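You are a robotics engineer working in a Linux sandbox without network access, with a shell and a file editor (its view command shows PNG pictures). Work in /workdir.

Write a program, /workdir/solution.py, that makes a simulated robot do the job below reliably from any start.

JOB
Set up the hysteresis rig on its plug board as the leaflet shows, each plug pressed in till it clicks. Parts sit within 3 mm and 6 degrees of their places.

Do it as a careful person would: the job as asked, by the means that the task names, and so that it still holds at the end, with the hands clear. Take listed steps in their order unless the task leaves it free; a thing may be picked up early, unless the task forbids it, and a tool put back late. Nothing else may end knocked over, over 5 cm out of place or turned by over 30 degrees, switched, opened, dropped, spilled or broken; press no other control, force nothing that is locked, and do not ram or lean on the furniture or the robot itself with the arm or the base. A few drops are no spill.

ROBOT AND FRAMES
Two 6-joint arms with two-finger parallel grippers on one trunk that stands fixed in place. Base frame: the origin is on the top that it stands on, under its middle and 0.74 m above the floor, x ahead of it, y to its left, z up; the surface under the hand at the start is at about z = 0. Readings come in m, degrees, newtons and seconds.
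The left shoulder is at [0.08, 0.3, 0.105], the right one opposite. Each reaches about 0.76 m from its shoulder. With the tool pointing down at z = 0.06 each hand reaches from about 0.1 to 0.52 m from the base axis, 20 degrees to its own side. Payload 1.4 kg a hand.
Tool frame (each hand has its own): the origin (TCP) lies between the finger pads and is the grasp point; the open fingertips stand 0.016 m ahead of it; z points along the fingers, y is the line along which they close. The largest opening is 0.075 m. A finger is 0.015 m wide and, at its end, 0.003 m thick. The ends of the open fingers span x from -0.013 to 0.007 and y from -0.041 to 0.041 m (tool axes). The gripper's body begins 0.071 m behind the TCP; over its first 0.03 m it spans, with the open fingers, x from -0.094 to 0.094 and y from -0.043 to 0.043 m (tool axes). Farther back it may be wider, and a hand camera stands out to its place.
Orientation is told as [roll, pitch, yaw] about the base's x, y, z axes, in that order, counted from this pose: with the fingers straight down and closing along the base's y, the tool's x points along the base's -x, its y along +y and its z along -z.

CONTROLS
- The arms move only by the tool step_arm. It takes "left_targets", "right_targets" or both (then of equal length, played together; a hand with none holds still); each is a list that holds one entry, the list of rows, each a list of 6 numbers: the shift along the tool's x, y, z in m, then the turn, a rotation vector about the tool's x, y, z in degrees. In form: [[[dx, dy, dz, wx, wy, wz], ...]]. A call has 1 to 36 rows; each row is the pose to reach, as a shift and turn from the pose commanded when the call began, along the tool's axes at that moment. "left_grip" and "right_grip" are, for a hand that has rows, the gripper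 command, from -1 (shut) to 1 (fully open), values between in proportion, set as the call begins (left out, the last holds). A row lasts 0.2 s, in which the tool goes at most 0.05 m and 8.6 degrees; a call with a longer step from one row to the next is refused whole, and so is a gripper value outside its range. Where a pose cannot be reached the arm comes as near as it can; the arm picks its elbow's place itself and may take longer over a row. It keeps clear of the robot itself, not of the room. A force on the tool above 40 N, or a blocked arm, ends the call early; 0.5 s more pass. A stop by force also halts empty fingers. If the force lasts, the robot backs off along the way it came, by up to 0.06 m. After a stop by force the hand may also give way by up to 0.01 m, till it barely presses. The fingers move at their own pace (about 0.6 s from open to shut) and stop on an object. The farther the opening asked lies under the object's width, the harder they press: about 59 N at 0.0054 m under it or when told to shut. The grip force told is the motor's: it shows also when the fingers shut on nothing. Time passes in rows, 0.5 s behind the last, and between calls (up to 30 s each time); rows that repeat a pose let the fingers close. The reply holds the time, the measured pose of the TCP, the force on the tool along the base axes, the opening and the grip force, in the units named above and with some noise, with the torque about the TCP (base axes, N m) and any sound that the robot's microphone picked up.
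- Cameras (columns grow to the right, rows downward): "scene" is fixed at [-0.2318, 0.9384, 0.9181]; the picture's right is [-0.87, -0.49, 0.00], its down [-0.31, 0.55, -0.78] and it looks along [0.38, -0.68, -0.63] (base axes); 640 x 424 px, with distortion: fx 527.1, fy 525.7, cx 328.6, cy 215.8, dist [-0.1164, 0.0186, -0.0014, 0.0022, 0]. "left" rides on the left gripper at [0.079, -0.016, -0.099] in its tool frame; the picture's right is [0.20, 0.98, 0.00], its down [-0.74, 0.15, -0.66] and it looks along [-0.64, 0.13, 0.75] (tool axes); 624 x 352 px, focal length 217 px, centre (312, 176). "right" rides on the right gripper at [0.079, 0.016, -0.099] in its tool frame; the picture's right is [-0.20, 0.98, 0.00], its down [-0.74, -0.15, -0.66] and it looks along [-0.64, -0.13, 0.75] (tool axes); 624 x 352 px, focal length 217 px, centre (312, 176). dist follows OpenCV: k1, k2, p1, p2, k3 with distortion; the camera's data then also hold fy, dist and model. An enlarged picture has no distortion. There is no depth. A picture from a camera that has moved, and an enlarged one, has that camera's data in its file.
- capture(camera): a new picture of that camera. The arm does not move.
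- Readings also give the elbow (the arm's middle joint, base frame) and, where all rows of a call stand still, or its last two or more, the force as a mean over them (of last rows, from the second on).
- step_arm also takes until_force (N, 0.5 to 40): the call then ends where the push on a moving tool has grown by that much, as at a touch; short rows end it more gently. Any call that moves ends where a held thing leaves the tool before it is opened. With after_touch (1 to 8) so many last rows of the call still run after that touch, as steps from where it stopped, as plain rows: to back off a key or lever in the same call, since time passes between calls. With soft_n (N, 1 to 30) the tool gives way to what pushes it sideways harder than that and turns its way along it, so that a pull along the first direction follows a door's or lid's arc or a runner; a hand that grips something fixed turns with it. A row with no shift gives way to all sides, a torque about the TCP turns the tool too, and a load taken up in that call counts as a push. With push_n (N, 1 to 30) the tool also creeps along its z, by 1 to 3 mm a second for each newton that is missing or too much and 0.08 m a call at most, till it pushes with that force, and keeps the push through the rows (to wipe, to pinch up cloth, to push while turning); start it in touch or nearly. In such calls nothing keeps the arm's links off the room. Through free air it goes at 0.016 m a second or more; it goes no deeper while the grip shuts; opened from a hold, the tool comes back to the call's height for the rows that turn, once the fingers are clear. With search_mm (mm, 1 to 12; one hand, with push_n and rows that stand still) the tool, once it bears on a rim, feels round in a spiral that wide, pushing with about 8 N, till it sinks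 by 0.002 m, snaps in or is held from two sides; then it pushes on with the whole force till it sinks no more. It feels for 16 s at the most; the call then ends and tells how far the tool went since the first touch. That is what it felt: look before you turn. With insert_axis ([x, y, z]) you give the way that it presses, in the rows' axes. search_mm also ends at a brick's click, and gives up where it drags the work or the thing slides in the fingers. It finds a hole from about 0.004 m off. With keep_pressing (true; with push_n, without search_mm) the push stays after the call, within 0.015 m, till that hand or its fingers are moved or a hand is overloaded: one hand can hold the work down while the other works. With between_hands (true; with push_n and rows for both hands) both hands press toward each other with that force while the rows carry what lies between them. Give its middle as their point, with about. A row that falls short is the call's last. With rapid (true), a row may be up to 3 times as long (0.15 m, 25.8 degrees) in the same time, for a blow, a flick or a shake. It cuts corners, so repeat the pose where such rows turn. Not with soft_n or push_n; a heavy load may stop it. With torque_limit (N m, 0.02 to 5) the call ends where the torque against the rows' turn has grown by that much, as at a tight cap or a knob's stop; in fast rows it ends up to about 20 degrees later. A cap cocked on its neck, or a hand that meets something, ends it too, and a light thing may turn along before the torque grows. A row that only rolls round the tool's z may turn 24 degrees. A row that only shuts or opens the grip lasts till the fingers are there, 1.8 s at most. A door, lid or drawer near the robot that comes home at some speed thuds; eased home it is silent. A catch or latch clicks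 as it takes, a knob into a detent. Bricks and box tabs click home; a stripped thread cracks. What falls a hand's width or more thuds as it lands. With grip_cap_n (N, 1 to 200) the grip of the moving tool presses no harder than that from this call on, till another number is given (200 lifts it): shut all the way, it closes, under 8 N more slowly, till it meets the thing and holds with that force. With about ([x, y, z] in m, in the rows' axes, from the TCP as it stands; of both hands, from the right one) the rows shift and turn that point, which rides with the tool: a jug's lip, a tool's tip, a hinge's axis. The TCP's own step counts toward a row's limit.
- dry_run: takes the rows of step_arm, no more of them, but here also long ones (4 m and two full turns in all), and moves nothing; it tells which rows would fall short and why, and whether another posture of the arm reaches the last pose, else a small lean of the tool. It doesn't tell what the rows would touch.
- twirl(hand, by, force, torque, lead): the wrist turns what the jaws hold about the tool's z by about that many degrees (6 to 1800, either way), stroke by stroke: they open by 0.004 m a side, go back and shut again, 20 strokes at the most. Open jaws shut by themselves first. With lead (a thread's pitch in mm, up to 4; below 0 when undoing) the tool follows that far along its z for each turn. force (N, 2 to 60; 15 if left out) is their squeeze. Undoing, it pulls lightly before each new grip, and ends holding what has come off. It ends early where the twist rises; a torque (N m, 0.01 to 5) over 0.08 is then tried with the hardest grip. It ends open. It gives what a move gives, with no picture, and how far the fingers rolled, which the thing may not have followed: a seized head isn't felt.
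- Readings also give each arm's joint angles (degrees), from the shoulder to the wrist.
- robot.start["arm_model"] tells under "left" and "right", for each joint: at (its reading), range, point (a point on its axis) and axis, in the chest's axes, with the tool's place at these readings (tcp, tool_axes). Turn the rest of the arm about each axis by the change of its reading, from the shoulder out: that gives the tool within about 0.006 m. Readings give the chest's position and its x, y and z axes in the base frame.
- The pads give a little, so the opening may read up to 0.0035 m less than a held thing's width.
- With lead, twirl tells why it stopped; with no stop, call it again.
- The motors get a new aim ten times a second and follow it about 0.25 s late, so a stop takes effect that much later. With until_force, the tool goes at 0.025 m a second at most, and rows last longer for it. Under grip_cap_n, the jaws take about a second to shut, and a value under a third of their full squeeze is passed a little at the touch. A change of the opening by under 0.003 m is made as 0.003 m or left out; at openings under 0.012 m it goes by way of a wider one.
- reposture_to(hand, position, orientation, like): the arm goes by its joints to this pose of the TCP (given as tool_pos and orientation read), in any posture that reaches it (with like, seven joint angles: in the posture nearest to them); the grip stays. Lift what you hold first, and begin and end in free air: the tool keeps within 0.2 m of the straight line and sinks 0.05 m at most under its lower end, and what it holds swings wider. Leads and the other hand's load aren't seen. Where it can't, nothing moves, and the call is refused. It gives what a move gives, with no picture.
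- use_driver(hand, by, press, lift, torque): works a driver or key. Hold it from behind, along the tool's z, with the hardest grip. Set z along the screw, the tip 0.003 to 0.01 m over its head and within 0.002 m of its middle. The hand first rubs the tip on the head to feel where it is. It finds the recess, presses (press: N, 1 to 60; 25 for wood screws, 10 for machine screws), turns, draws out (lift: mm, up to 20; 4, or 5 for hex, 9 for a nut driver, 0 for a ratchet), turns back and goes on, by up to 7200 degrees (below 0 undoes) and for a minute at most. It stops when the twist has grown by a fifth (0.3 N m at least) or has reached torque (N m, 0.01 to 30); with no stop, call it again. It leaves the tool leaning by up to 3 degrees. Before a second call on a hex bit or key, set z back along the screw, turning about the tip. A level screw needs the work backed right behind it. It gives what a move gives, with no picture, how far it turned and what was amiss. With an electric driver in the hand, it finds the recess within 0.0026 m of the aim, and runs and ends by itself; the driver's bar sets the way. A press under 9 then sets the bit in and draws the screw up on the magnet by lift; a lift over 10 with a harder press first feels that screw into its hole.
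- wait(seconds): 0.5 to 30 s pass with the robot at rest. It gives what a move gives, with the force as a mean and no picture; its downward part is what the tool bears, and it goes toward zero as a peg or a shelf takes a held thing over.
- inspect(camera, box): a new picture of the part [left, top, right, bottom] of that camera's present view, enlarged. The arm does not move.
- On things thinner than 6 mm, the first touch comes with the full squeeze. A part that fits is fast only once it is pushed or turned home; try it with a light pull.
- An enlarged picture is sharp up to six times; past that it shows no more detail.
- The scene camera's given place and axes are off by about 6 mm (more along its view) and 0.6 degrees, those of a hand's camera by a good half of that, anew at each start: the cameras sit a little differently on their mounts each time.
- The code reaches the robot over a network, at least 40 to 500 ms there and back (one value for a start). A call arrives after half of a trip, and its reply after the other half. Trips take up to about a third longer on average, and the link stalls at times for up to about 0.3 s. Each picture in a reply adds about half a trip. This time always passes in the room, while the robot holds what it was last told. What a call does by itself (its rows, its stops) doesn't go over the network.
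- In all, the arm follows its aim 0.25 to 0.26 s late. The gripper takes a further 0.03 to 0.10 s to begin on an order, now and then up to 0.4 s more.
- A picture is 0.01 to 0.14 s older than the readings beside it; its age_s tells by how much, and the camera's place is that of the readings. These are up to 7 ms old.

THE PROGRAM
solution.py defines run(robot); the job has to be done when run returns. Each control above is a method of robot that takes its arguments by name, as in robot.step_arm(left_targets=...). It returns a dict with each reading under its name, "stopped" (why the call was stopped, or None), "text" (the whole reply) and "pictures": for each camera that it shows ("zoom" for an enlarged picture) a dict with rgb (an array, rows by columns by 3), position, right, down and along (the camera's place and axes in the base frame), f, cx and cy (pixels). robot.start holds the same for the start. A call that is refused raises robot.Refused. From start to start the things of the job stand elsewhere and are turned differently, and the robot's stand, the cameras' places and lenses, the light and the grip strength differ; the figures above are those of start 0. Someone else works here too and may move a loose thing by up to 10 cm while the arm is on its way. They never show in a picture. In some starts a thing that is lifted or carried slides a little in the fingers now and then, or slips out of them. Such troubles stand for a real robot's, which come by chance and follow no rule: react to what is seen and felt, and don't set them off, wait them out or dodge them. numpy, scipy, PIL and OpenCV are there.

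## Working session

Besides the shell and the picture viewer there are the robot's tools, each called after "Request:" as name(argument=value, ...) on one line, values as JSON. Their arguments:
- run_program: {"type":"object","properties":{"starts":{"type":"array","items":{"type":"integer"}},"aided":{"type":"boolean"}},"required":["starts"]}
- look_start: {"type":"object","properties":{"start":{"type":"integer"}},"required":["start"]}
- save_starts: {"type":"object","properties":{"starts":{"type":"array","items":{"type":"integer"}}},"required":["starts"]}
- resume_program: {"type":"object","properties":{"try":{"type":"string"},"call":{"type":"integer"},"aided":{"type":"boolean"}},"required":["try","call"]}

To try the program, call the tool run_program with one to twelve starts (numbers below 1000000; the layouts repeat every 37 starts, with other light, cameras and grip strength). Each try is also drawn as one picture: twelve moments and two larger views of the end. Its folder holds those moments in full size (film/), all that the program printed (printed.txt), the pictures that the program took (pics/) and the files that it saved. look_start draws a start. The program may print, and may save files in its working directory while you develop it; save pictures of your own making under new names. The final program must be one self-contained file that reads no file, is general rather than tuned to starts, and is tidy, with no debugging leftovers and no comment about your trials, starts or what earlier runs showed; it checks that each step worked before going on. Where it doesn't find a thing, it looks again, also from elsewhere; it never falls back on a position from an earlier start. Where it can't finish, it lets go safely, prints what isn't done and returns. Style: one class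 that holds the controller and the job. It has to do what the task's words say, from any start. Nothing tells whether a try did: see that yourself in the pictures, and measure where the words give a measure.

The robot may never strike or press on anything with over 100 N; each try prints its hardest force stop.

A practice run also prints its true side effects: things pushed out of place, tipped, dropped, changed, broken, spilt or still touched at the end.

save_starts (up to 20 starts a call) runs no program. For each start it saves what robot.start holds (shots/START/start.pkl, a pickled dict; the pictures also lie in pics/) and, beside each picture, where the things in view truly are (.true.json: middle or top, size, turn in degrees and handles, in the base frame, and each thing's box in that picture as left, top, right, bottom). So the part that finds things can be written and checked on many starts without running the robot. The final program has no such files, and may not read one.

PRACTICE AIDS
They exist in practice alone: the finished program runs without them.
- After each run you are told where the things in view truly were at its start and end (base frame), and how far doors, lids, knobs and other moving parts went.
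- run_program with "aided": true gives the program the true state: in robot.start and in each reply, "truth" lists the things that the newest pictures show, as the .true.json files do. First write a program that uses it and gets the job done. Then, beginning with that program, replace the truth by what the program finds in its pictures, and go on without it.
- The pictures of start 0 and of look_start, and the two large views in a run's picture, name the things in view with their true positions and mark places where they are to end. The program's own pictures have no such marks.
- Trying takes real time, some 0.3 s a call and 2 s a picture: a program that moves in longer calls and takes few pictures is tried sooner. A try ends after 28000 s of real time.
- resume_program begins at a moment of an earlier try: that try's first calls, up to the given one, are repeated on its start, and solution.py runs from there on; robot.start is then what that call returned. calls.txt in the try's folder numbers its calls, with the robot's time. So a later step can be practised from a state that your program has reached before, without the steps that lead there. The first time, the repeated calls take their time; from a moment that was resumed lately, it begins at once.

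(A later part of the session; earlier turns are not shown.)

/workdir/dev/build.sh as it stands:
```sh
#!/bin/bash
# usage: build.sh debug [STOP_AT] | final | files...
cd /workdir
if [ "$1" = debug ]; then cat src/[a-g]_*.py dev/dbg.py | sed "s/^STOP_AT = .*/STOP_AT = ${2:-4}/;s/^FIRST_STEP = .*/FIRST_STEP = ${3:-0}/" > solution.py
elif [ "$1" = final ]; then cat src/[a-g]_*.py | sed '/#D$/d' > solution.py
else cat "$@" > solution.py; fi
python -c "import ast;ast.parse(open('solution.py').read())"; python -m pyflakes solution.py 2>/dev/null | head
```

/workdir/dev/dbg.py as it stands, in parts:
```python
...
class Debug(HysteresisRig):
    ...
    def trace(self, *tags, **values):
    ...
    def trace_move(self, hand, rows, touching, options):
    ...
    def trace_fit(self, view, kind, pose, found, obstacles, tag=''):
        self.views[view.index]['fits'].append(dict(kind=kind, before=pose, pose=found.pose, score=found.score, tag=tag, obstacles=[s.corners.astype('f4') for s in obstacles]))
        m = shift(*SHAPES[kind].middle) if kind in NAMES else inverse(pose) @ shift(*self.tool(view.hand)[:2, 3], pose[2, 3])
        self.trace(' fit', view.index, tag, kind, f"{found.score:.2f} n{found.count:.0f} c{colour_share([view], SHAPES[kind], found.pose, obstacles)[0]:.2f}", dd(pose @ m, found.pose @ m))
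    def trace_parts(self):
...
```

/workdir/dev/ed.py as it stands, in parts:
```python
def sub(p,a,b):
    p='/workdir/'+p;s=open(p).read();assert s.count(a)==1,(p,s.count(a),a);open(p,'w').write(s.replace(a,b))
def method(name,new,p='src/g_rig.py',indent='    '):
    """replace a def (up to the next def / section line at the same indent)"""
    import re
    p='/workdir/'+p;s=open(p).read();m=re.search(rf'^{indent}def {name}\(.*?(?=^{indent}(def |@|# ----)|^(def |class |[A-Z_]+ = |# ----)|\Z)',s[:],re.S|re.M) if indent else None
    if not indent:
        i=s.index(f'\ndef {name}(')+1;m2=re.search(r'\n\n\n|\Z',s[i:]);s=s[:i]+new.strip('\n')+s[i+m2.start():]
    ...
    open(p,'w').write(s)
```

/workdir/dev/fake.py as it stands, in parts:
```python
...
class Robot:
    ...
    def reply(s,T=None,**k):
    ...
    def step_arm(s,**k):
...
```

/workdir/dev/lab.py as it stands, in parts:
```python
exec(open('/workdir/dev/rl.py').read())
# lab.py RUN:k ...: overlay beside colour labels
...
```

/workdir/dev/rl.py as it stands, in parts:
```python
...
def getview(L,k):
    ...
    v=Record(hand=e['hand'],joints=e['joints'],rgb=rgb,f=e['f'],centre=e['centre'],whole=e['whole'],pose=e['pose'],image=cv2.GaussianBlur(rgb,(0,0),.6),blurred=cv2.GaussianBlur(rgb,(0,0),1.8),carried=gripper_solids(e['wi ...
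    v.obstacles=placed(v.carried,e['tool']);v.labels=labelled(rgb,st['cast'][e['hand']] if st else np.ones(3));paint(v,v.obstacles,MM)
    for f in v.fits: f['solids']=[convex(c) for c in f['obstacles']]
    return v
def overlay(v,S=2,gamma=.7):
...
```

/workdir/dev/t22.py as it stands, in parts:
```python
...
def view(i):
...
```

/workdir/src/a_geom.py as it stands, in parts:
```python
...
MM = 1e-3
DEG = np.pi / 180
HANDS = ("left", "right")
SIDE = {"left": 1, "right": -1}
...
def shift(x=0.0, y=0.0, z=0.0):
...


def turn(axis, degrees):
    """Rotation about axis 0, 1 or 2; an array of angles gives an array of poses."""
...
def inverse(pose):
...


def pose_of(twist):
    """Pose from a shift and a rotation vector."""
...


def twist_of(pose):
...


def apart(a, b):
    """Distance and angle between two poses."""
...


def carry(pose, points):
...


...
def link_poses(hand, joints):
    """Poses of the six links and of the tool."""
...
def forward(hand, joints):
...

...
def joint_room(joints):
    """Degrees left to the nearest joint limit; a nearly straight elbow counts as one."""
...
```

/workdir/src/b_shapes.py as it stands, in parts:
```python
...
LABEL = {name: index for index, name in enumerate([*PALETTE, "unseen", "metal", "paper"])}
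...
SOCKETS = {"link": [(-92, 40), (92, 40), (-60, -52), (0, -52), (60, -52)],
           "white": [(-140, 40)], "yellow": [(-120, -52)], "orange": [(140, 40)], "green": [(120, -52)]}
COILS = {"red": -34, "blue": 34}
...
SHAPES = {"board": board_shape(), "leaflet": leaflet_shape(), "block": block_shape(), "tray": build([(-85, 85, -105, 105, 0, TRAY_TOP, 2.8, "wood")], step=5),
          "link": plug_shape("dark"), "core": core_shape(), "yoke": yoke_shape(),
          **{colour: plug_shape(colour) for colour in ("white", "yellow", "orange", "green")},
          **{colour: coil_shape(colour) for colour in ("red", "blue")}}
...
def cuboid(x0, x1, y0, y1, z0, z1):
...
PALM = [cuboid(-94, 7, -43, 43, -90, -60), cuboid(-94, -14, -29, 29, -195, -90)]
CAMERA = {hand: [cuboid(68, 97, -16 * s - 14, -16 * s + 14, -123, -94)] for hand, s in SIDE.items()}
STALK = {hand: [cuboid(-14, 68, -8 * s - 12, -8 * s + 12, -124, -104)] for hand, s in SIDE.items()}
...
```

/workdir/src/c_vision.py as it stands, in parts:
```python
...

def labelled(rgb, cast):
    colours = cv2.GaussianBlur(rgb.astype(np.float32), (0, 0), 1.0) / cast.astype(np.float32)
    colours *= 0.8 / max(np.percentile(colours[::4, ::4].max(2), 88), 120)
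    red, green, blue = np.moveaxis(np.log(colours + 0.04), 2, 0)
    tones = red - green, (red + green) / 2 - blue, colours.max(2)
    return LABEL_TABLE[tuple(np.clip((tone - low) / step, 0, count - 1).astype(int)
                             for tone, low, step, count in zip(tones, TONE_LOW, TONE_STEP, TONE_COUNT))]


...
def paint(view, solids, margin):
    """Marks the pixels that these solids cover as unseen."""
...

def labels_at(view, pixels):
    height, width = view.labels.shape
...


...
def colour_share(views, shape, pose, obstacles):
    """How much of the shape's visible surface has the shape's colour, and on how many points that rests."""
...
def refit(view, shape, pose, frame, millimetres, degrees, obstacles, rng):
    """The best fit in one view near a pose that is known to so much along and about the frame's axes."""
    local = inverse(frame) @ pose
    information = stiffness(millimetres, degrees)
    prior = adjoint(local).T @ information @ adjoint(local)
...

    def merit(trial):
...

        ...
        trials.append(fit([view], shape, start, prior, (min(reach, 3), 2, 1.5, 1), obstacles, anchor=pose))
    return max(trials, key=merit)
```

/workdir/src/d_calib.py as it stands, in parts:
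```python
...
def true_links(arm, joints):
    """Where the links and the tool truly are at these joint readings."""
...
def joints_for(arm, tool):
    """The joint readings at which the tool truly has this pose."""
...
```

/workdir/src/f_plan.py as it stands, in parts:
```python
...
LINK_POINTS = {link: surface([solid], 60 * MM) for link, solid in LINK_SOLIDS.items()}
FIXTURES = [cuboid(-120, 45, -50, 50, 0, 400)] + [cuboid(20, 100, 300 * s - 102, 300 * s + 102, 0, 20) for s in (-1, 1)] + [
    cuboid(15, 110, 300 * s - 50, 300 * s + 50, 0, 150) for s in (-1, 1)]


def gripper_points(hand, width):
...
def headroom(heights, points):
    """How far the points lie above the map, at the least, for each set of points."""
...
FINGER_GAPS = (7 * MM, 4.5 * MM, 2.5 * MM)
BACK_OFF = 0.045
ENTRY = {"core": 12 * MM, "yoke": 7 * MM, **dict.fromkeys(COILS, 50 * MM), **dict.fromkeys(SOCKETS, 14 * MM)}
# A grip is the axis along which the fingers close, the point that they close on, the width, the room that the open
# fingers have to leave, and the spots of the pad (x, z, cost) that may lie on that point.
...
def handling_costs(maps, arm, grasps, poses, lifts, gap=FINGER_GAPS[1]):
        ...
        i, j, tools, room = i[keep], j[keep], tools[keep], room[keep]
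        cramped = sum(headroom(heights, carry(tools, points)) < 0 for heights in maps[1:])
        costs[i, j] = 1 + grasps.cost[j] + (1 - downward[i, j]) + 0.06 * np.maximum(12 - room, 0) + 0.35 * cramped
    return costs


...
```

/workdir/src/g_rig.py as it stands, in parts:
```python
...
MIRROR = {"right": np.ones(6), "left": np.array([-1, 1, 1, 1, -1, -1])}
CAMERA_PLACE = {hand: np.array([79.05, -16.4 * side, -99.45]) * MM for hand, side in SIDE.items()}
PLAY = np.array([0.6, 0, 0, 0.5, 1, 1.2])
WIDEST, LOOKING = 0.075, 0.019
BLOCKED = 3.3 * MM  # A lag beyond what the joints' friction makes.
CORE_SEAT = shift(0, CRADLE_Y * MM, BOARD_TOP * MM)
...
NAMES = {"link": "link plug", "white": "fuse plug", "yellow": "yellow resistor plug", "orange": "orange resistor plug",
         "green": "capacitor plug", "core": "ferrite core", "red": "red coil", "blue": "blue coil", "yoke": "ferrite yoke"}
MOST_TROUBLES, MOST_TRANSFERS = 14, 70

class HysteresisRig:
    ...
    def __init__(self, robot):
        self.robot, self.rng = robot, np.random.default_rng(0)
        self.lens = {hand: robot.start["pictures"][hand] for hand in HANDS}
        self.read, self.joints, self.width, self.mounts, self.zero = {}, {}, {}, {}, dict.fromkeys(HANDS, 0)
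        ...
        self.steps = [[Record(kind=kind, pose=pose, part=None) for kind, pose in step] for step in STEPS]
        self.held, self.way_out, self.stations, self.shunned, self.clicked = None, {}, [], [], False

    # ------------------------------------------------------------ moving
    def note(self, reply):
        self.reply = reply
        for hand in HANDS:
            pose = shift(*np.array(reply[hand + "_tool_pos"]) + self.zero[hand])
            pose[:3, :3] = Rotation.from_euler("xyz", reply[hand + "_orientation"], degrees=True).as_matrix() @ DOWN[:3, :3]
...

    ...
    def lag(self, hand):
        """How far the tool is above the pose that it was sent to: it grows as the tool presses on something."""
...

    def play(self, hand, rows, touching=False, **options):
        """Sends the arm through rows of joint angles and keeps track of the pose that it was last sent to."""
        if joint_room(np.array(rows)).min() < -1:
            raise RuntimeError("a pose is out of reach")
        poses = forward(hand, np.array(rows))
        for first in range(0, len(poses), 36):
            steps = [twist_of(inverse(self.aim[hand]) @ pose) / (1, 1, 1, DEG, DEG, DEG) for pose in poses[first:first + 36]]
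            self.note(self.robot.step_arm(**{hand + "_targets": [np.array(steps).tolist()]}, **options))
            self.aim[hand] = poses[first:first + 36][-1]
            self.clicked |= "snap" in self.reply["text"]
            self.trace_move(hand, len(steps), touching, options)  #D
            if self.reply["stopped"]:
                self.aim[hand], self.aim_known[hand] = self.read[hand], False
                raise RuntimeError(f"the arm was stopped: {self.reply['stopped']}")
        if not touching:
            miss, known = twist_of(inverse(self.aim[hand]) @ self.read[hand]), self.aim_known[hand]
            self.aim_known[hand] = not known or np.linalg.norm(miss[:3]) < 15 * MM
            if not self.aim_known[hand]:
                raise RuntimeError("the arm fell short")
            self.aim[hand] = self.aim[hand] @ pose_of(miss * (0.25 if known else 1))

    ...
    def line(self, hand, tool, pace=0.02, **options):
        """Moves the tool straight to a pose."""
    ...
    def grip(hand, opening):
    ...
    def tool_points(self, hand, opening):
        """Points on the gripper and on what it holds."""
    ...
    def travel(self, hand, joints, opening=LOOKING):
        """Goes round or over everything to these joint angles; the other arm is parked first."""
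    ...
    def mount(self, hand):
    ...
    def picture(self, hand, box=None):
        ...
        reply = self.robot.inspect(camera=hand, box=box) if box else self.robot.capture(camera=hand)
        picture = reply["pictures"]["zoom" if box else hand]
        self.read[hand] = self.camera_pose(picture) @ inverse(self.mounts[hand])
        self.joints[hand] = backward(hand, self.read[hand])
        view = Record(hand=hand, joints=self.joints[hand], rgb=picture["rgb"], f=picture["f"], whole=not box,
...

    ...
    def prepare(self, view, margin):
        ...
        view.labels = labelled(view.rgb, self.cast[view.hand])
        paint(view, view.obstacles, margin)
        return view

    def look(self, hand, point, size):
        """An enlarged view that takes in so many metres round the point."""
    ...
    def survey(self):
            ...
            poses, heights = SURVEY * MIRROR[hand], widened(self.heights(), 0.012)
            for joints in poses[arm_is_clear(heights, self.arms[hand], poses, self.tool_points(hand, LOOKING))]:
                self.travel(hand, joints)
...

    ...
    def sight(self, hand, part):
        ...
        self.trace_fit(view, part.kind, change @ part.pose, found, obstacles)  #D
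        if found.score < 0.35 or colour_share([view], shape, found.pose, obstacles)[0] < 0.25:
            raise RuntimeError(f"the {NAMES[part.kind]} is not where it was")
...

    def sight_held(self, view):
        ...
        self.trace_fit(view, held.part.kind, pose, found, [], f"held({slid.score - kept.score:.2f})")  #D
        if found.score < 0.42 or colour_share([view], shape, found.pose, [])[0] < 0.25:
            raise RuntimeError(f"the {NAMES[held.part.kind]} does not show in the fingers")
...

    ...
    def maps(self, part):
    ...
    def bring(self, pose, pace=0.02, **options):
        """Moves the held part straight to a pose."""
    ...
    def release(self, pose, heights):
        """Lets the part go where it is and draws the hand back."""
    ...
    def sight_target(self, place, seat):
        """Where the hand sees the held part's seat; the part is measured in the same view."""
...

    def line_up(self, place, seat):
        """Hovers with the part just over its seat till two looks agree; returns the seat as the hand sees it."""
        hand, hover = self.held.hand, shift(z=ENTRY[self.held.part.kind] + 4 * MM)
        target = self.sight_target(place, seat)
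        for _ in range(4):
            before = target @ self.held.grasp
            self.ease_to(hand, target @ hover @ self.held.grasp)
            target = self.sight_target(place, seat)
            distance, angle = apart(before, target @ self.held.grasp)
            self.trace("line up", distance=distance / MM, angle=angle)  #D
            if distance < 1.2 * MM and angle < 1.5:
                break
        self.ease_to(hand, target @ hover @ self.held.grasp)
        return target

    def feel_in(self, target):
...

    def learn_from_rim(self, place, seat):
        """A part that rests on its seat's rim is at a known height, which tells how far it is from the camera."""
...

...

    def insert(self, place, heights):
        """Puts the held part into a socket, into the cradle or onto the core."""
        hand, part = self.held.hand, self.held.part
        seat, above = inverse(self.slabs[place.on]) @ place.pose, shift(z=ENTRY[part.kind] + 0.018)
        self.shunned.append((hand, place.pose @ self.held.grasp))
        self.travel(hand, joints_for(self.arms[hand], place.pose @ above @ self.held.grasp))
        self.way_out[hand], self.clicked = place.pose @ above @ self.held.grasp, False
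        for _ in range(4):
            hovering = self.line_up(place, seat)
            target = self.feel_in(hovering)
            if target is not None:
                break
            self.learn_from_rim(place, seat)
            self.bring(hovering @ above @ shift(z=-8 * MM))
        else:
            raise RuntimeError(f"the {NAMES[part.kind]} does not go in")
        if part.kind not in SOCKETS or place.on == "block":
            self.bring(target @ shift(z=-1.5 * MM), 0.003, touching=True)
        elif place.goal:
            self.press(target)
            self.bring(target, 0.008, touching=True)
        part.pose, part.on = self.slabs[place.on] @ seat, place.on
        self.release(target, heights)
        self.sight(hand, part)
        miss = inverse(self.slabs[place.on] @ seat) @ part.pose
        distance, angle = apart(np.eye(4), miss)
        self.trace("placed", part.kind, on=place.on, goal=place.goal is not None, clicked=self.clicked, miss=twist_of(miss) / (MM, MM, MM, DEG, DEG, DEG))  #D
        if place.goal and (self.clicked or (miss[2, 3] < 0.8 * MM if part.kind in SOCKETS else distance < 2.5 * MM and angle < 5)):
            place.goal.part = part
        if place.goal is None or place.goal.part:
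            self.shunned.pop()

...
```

```bash
cd /workdir && export OMP_NUM_THREADS=1 && cp -r src old/src_025 && python - <<'E'
exec(open('dev/ed.py').read())
g,f,c='src/g_rig.py','src/f_plan.py','src/c_vision.py'
# --- self collision in reading space
method('arm_is_clear','''
def off_itself(hand, joints, tool_points):
    """For each row of joint angles: does the robot, going by its readings, take the hand to be clear of its body?"""
    links = link_poses(hand, joints)
    points = carry(links[-1], tool_points[::2])
    meets = (abs(carry(inverse(links[1]), points) - (0, 0, 0.13)) < (0.041, 0.041, 0.175)).all(2)
    for middle, half in BODY_ZONES:
        meets |= (abs(points * (1, SIDE[hand], 1) - middle) < half).all(2)
    return ~meets.any(1)


def arm_is_clear(heights, arm, joints, tool_points):
    """For each row of joint angles: is the arm, with these points of the tool's frame, above the map and off itself?"""
    links = true_links(arm, joints)
    clear = ((headroom(heights, carry(links[-1], tool_points)) > 0) & (headroom(heights, carry(links[3], LINK_POINTS[3])) > 0)
             & (headroom(heights, carry(links[2], LINK_POINTS[2])) > 0))
    near = clear & (links[-1][:, 0, 3] < 0.33)
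    clear[near] = off_itself(arm.hand, joints[near], tool_points)
    return clear
''',f,'')
sub(f,'''    cuboid(15, 110, 300 * s - 50, 300 * s + 50, 0, 150) for s in (-1, 1)]
''','''    cuboid(15, 110, 300 * s - 50, 300 * s + 50, 0, 150) for s in (-1, 1)]
BODY_ZONES = np.array([[(60, 300, 0), (52, 130, 48)], [(62, 300, 0), (48, 48, 158)], [(-25, 0, 0), (72, 62, 900)]]) * MM
''')
sub(f,'''        cramped = sum(headroom(heights, carry(tools, points)) < 0 for heights in maps[1:])
        costs[i, j] = 1 + grasps.cost[j] + (1 - downward[i, j]) + 0.06 * np.maximum(12 - room, 0) + 0.35 * cramped
''','''        cramped = sum(headroom(heights, carry(tools, points)) < 0 for heights in maps[1:])
        screened = headroom(maps[0], carry(tools, SIGHT_LINES[arm.hand])) < 0
        costs[i, j] = 1 + grasps.cost[j] + (1 - downward[i, j]) + 0.06 * np.maximum(12 - room, 0) + 0.35 * cramped + 3 * screened
''')
sub(f,'''BACK_OFF = 0.045
''','''BACK_OFF = 0.045
SIGHT_LINES = {hand: np.linspace((0, 0, 0.008), CAMERA_PLACE[hand] - (0, 0, 0.035), 14)[1:] for hand in HANDS}
''')
sub(g,'CAMERA_PLACE = {hand: np.array([79.05, -16.4 * side, -99.45]) * MM for hand, side in SIDE.items()}\n','')
sub('src/b_shapes.py','CAMERA = {hand','CAMERA_PLACE = {hand: np.array([79.05, -16.4 * s, -99.45]) * MM for hand, s in SIDE.items()}\nCAMERA = {hand')
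open(f,'a').write('''# ---------------------------------------------------------------- feeling for a seat

# Where a part's two ends lie from its middle, as x + iy, and how far each may be off its seat; in millimetres.
FITS = {"core": (44, 0.8), "yoke": (44, 0.8), **dict.fromkeys(COILS, (10, 1.0)), **dict.fromkeys(SOCKETS, (9.5j, 1.4))}


def offset_of(pose):
    """The sideways part of a small displacement: x and y in millimetres, yaw in degrees."""
    return twist_of(pose)[[0, 1, 5]] / (MM, MM, DEG)


def misfit(kind, offsets):
    """How far these offsets take the worse end of a part off its seat, counted in what the seat allows."""
    end, allowed = FITS[kind]
    middle, swing = offsets[..., 0] + 1j * offsets[..., 1], 1j * offsets[..., 2] * DEG * end
    return np.maximum(abs(middle + swing), abs(middle - swing)) / allowed


def likeliest_seat(kind, sight, misses, rng):
    """The offset at which a part should go in, given those at which it did not; pictures err most along the sight."""
    guesses = rng.standard_t(4, (3000, 3)) * (0.9, 0.4, 0.3) @ turn(2, np.arctan2(sight[1], sight[0]) / DEG)[:3, :3].T
    weights = np.ones(len(guesses))
    for miss in misses:
        weights *= 1 - 0.85 / (1 + misfit(kind, guesses - miss) ** 8)
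    trials = np.r_[np.zeros((1, 3)), guesses[rng.choice(len(guesses), 200, p=weights / weights.sum())]]
    return trials[(np.exp(-0.6 * misfit(kind, trials[:, None] - guesses) ** 2) @ weights).argmax()]


''')
# --- white in shade
sub(c,'''def labelled(rgb, cast):
    colours = cv2.GaussianBlur(rgb.astype(np.float32), (0, 0), 1.0) / cast.astype(np.float32)
    colours *= 0.8 / max(np.percentile(colours[::4, ::4].max(2), 88), 120)
    red, green, blue = np.moveaxis(np.log(colours + 0.04), 2, 0)
    tones = red - green, (red + green) / 2 - blue, colours.max(2)
''','''def labelled(rgb, cast, gain=1.0):
    colours = cv2.GaussianBlur(rgb.astype(np.float32), (0, 0), 1.0) / cast.astype(np.float32)
    colours *= 0.8 / max(np.percentile(colours[::4, ::4].max(2), 88), 120)
    red, green, blue = np.moveaxis(np.log(colours + 0.04), 2, 0)
    tones = red - green, (red + green) / 2 - blue, gain * colours.max(2)
''')
sub(c,'''def labels_at(view, pixels):''','''def lit_for(view, shape):
    """The view as it is labelled for this shape: a white thing may lie in the hand's shadow."""
    return Record(**{**vars(view), "labels": view.pale}) if shape.colours[0] == LABEL["white"] else view


def labels_at(view, pixels):''')
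sub(c,'''    local = inverse(frame) @ pose
    information''','''    view, local = lit_for(view, shape), inverse(frame) @ pose
    information''')
sub(c,'''    return max(trials, key=merit)
''','''    found = max(trials, key=merit)
    found.share = colour_share([view], shape, found.pose, obstacles)[0]
    return found
''')
sub(g,'''        paint(view, view.obstacles, margin)
        return view
''','''        paint(view, view.obstacles, margin)
        view.pale = np.where(view.labels == LABEL["dark"], labelled(view.rgb, self.cast[view.hand], 1.7), view.labels)
        return view
''')
sub(g,'if found.score < 0.35 or colour_share([view], shape, found.pose, obstacles)[0] < 0.25:','if found.score < 0.35 or found.share < 0.25:')
sub(g,'if found.score < 0.42 or colour_share([view], shape, found.pose, [])[0] < 0.25:','if found.score < 0.4 or found.share < 0.25:')
sub('dev/dbg.py',"c{colour_share([view], SHAPES[kind], found.pose, obstacles)[0]:.2f}","c{found.share:.2f}")
sub('dev/rl.py',"paint(v,v.obstacles,MM)\n","paint(v,v.obstacles,MM)\n    v.pale=np.where(v.labels==LABEL['dark'],labelled(rgb,st['cast'][e['hand']] if st else np.ones(3),1.7),v.labels)\n")
# --- play
method('play','''
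    def play(self, hand, rows, touching=False, **options):
        """Sends the arm through rows of joint angles and keeps track of the pose that it was last sent to."""
        if joint_room(np.array(rows)).min() < -1:
            raise RuntimeError("a pose is out of reach")
        poses = forward(hand, np.array(rows))
        for first in range(0, len(poses), 36):
            steps = [twist_of(inverse(self.aim[hand]) @ pose) / (1, 1, 1, DEG, DEG, DEG) for pose in poses[first:first + 36]]
            self.note(self.robot.step_arm(**{hand + "_targets": [np.array(steps).tolist()]}, **options))
            self.aim[hand] = poses[first:first + 36][-1]
            self.trace_move(hand, len(steps), touching, options)  #D
            miss = twist_of(inverse(self.aim[hand]) @ self.read[hand])
            allowed = 4 * MM if "out of reach" in self.reply["text"] else np.inf if touching or not self.aim_known[hand] else 0.015
            if self.reply["stopped"] or np.linalg.norm(miss[:3]) > allowed:
                self.aim[hand], self.aim_known[hand] = self.read[hand], False
                raise RuntimeError(f"the arm was stopped: {self.reply['stopped']}" if self.reply["stopped"] else "the arm fell short")
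        if not touching:
            self.aim[hand] = self.aim[hand] @ pose_of(miss * (0.3 if self.aim_known[hand] else 1))
            self.aim_known[hand] = True
''')
sub(g,'''        self.reply = reply
''','''        self.reply = reply
        self.clicked |= "snap" in reply["text"]
''')
sub(g,'''        picture = reply["pictures"]["zoom" if box else hand]
''','''        picture = reply["pictures"]["zoom" if box else hand]
        self.clicked |= "snap" in reply["text"]
''')
sub(g,'''        self.held, self.way_out, self.stations, self.shunned, self.clicked = None, {}, [], [], False
''','')
sub(g,'''        self.lens = {hand: robot.start''','''        self.held, self.way_out, self.stations, self.shunned, self.clicked = None, {}, [], [], False
        self.lens = {hand: robot.start''')
sub(g,'BLOCKED = 3.3 * MM','BLOCKED = 3.6 * MM')
method('ease_to','''
    def ease_to(self, hand, tool, touching=False):
        """Comes down to a pose with every joint turning one way, so that its play always lies on the same side."""
        joints, above = joints_for(self.arms[hand], np.array([tool, shift(z=6 * MM) @ tool]))
        start = above + np.where(above - joints > -0.1, PLAY, -PLAY)
        self.play(hand, [start, start, (start + joints) / 2, joints, joints], touching)
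''')
method('line_up','''
    def line_up(self, place, seat):
        """Hovers with the part just over its seat till two looks agree; returns the seat as the hand sees it."""
        hand, hover = self.held.hand, shift(z=ENTRY[self.held.part.kind] + 5 * MM)
        target = self.sight_target(place, seat)
        for _ in range(4):
            before = target @ self.held.grasp
            self.ease_to(hand, target @ hover @ self.held.grasp)
            target = self.sight_target(place, seat)
            distance, angle = apart(before, target @ self.held.grasp)
            self.trace("line up", distance=distance / MM, angle=angle)  #D
            if distance < 2 * MM and angle < 1.5:
                break
        return target
''')
method('feel_in','''
    def lower(self, target):
        """Lowers the part into its seat, bit by bit; returns where it went in, or None if it is held up."""
        hand, kind = self.held.hand, self.held.part.kind
        first, last = ENTRY[kind] - 7 * MM, 3 * MM if kind in SOCKETS else 0
        self.ease_to(hand, target @ shift(z=ENTRY[kind] + 4 * MM) @ self.held.grasp, touching=True)
        for height in np.linspace(first, last, 1 + int(np.ceil((first - last) / 0.011 - 0.01))):
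            self.bring(target @ shift(z=height), 0.005, touching=True)
            self.trace("feel", height=height / MM, lag=self.lag(hand) / MM)  #D
            if self.lag(hand) > (BLOCKED if height == first else 1.6 * BLOCKED):
                return None
            target = shift(*0.5 * (self.read[hand] - self.aim[hand])[:2, 3]) @ target
        return target

    def feel_in(self, place, seat):
        """Dabs the part at its seat till it sinks in; each miss is looked at and tells where to try next."""
        hand, kind = self.held.hand, self.held.part.kind
        rim, misses, drift = shift(z=ENTRY[kind]), [], np.zeros(3)
        tip = shift(z=-ENTRY[kind]) if kind in SOCKETS or kind == "yoke" else np.eye(4)
        for dab in range(MOST_DABS):
            if dab % 6 == 0:
                target = self.line_up(place, seat)
            sight = (self.held.grasp @ self.mount(hand))[:3, 3]
            aimed = likeliest_seat(kind, sight, misses, self.rng)
            x, y, yaw = aimed - drift
            spot = target @ shift(x * MM, y * MM) @ turn(2, yaw)
            entered = self.lower(spot)
            if entered is not None:
                return entered
            seen = self.sight_target(place, seat)
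            misses.append(offset_of(inverse(seen) @ self.tool(hand) @ inverse(self.held.grasp) @ tip))
            self.trace("miss", aimed=aimed, at=misses[-1], off=twist_of(inverse(seen @ rim) @ self.tool(hand) @ inverse(self.held.grasp))[2:5] / (MM, DEG, DEG))  #D
            drift += 0.4 * np.clip(misses[-1] - aimed, -2, 2)
            self.bring(spot @ rim @ shift(z=8 * MM), touching=True)
        raise RuntimeError(f"the {NAMES[kind]} does not go in")
''')
method('learn_from_rim','')
method('press','''
    def press(self, hand, tool):
        """Presses down beyond this pose, harder and harder, till a plug clicks, and eases off again."""
        aside = np.zeros(2)
        for depth in (4, 9, 13, 16, 19, 22, 25):
            force = np.array(self.reply[hand + "_force"])
            if self.clicked or force[2] > 29:
                break
            aside += 0.4 * MM * (force - force.clip(-5, 5))[:2]
            self.line(hand, shift(*aside, -depth * MM) @ tool, 0.003, touching=True)
        self.trace("press", depth=depth, clicked=self.clicked, force=self.reply[hand + "_force"], lag=self.lag(hand) / MM)  #D
        self.line(hand, tool, 0.008, touching=True)

    def press_on_top(self, hand, plug):
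        """Presses a plug that stands in its socket with the shut fingertips."""
        tool, away = self.tool(hand), self.tool(hand)
        tips = carry(tool, np.array([(-5, 0, 16), (7, 0, 16)]) * MM)
        lowest = np.average(tips, 0, np.exp((tips[:, 2].min() - tips[:, 2]) / MM))
        tool = shift(*(plug @ shift(z=0.028))[:3, 3] - lowest) @ tool
        self.way_out[hand] = away
        self.line(hand, shift(z=0.018) @ tool, **self.grip(hand, 0))
        self.line(hand, shift(z=3 * MM) @ tool, 0.008, touching=True)
        self.press(hand, tool)
        self.line(hand, shift(z=0.018) @ tool, touching=True)
        self.line(hand, self.way_out.pop(hand), **self.grip(hand, 0.045))
''')
method('insert','''
    def insert(self, place, heights):
        """Puts the held part into a socket, into the cradle or onto the core."""
        hand, part = self.held.hand, self.held.part
        seat, above = inverse(self.slabs[place.on]) @ place.pose, shift(z=ENTRY[part.kind] + 0.018)
        clicks = place.goal is not None and part.kind in SOCKETS
        self.shunned.append((hand, place.pose @ self.held.grasp))
        self.travel(hand, joints_for(self.arms[hand], place.pose @ above @ self.held.grasp))
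        self.way_out[hand], self.clicked = place.pose @ above @ self.held.grasp, False
        target = self.feel_in(place, seat)
        if clicks:
            self.press(hand, target @ self.held.grasp)
        elif part.kind not in SOCKETS or place.on == "block":
            self.bring(target @ shift(z=-1.5 * MM), 0.003, touching=True)
        part.pose, part.on = self.slabs[place.on] @ seat, place.on
        self.release(target, heights)
        for _ in range(2):
            if clicks and not self.clicked:
                self.press_on_top(hand, self.sight(hand, part) @ shift(z=-(inverse(self.slabs[place.on] @ seat) @ part.pose)[2, 3]))
        if clicks and self.clicked:
            part.pose, place.goal.part = self.slabs[place.on] @ seat, part
        else:
            self.sight(hand, part)
        miss = inverse(self.slabs[place.on] @ seat) @ part.pose
        distance, angle = apart(np.eye(4), miss)
        self.trace("placed", part.kind, on=place.on, goal=place.goal is not None, clicked=self.clicked, miss=twist_of(miss) / (MM, MM, MM, DEG, DEG, DEG))  #D
        if place.goal and not clicks and distance < 2.5 * MM and angle < 5:
            place.goal.part = part
        if place.goal is None or place.goal.part:
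            self.shunned.pop()
''')
sub(g,'MOST_TROUBLES, MOST_TRANSFERS = 14, 70','MOST_TROUBLES, MOST_TRANSFERS, MOST_DABS = 14, 70, 24')
E
bash dev/build.sh debug 3 2
```

```text
(no output)
```

```bash
cd /workdir && wc -l src/* solution.py && ls runs | tail -8
```

```text
   142 src/a_geom.py
   207 src/b_shapes.py
   235 src/c_vision.py
    61 src/d_calib.py
   269 src/e_find.py
   260 src/f_plan.py
   718 src/g_rig.py
  1958 solution.py
  3850 total
019_start5
020_start1
021_start1
021_start5
022_start1
023_start1
024_start1
025_start5
```

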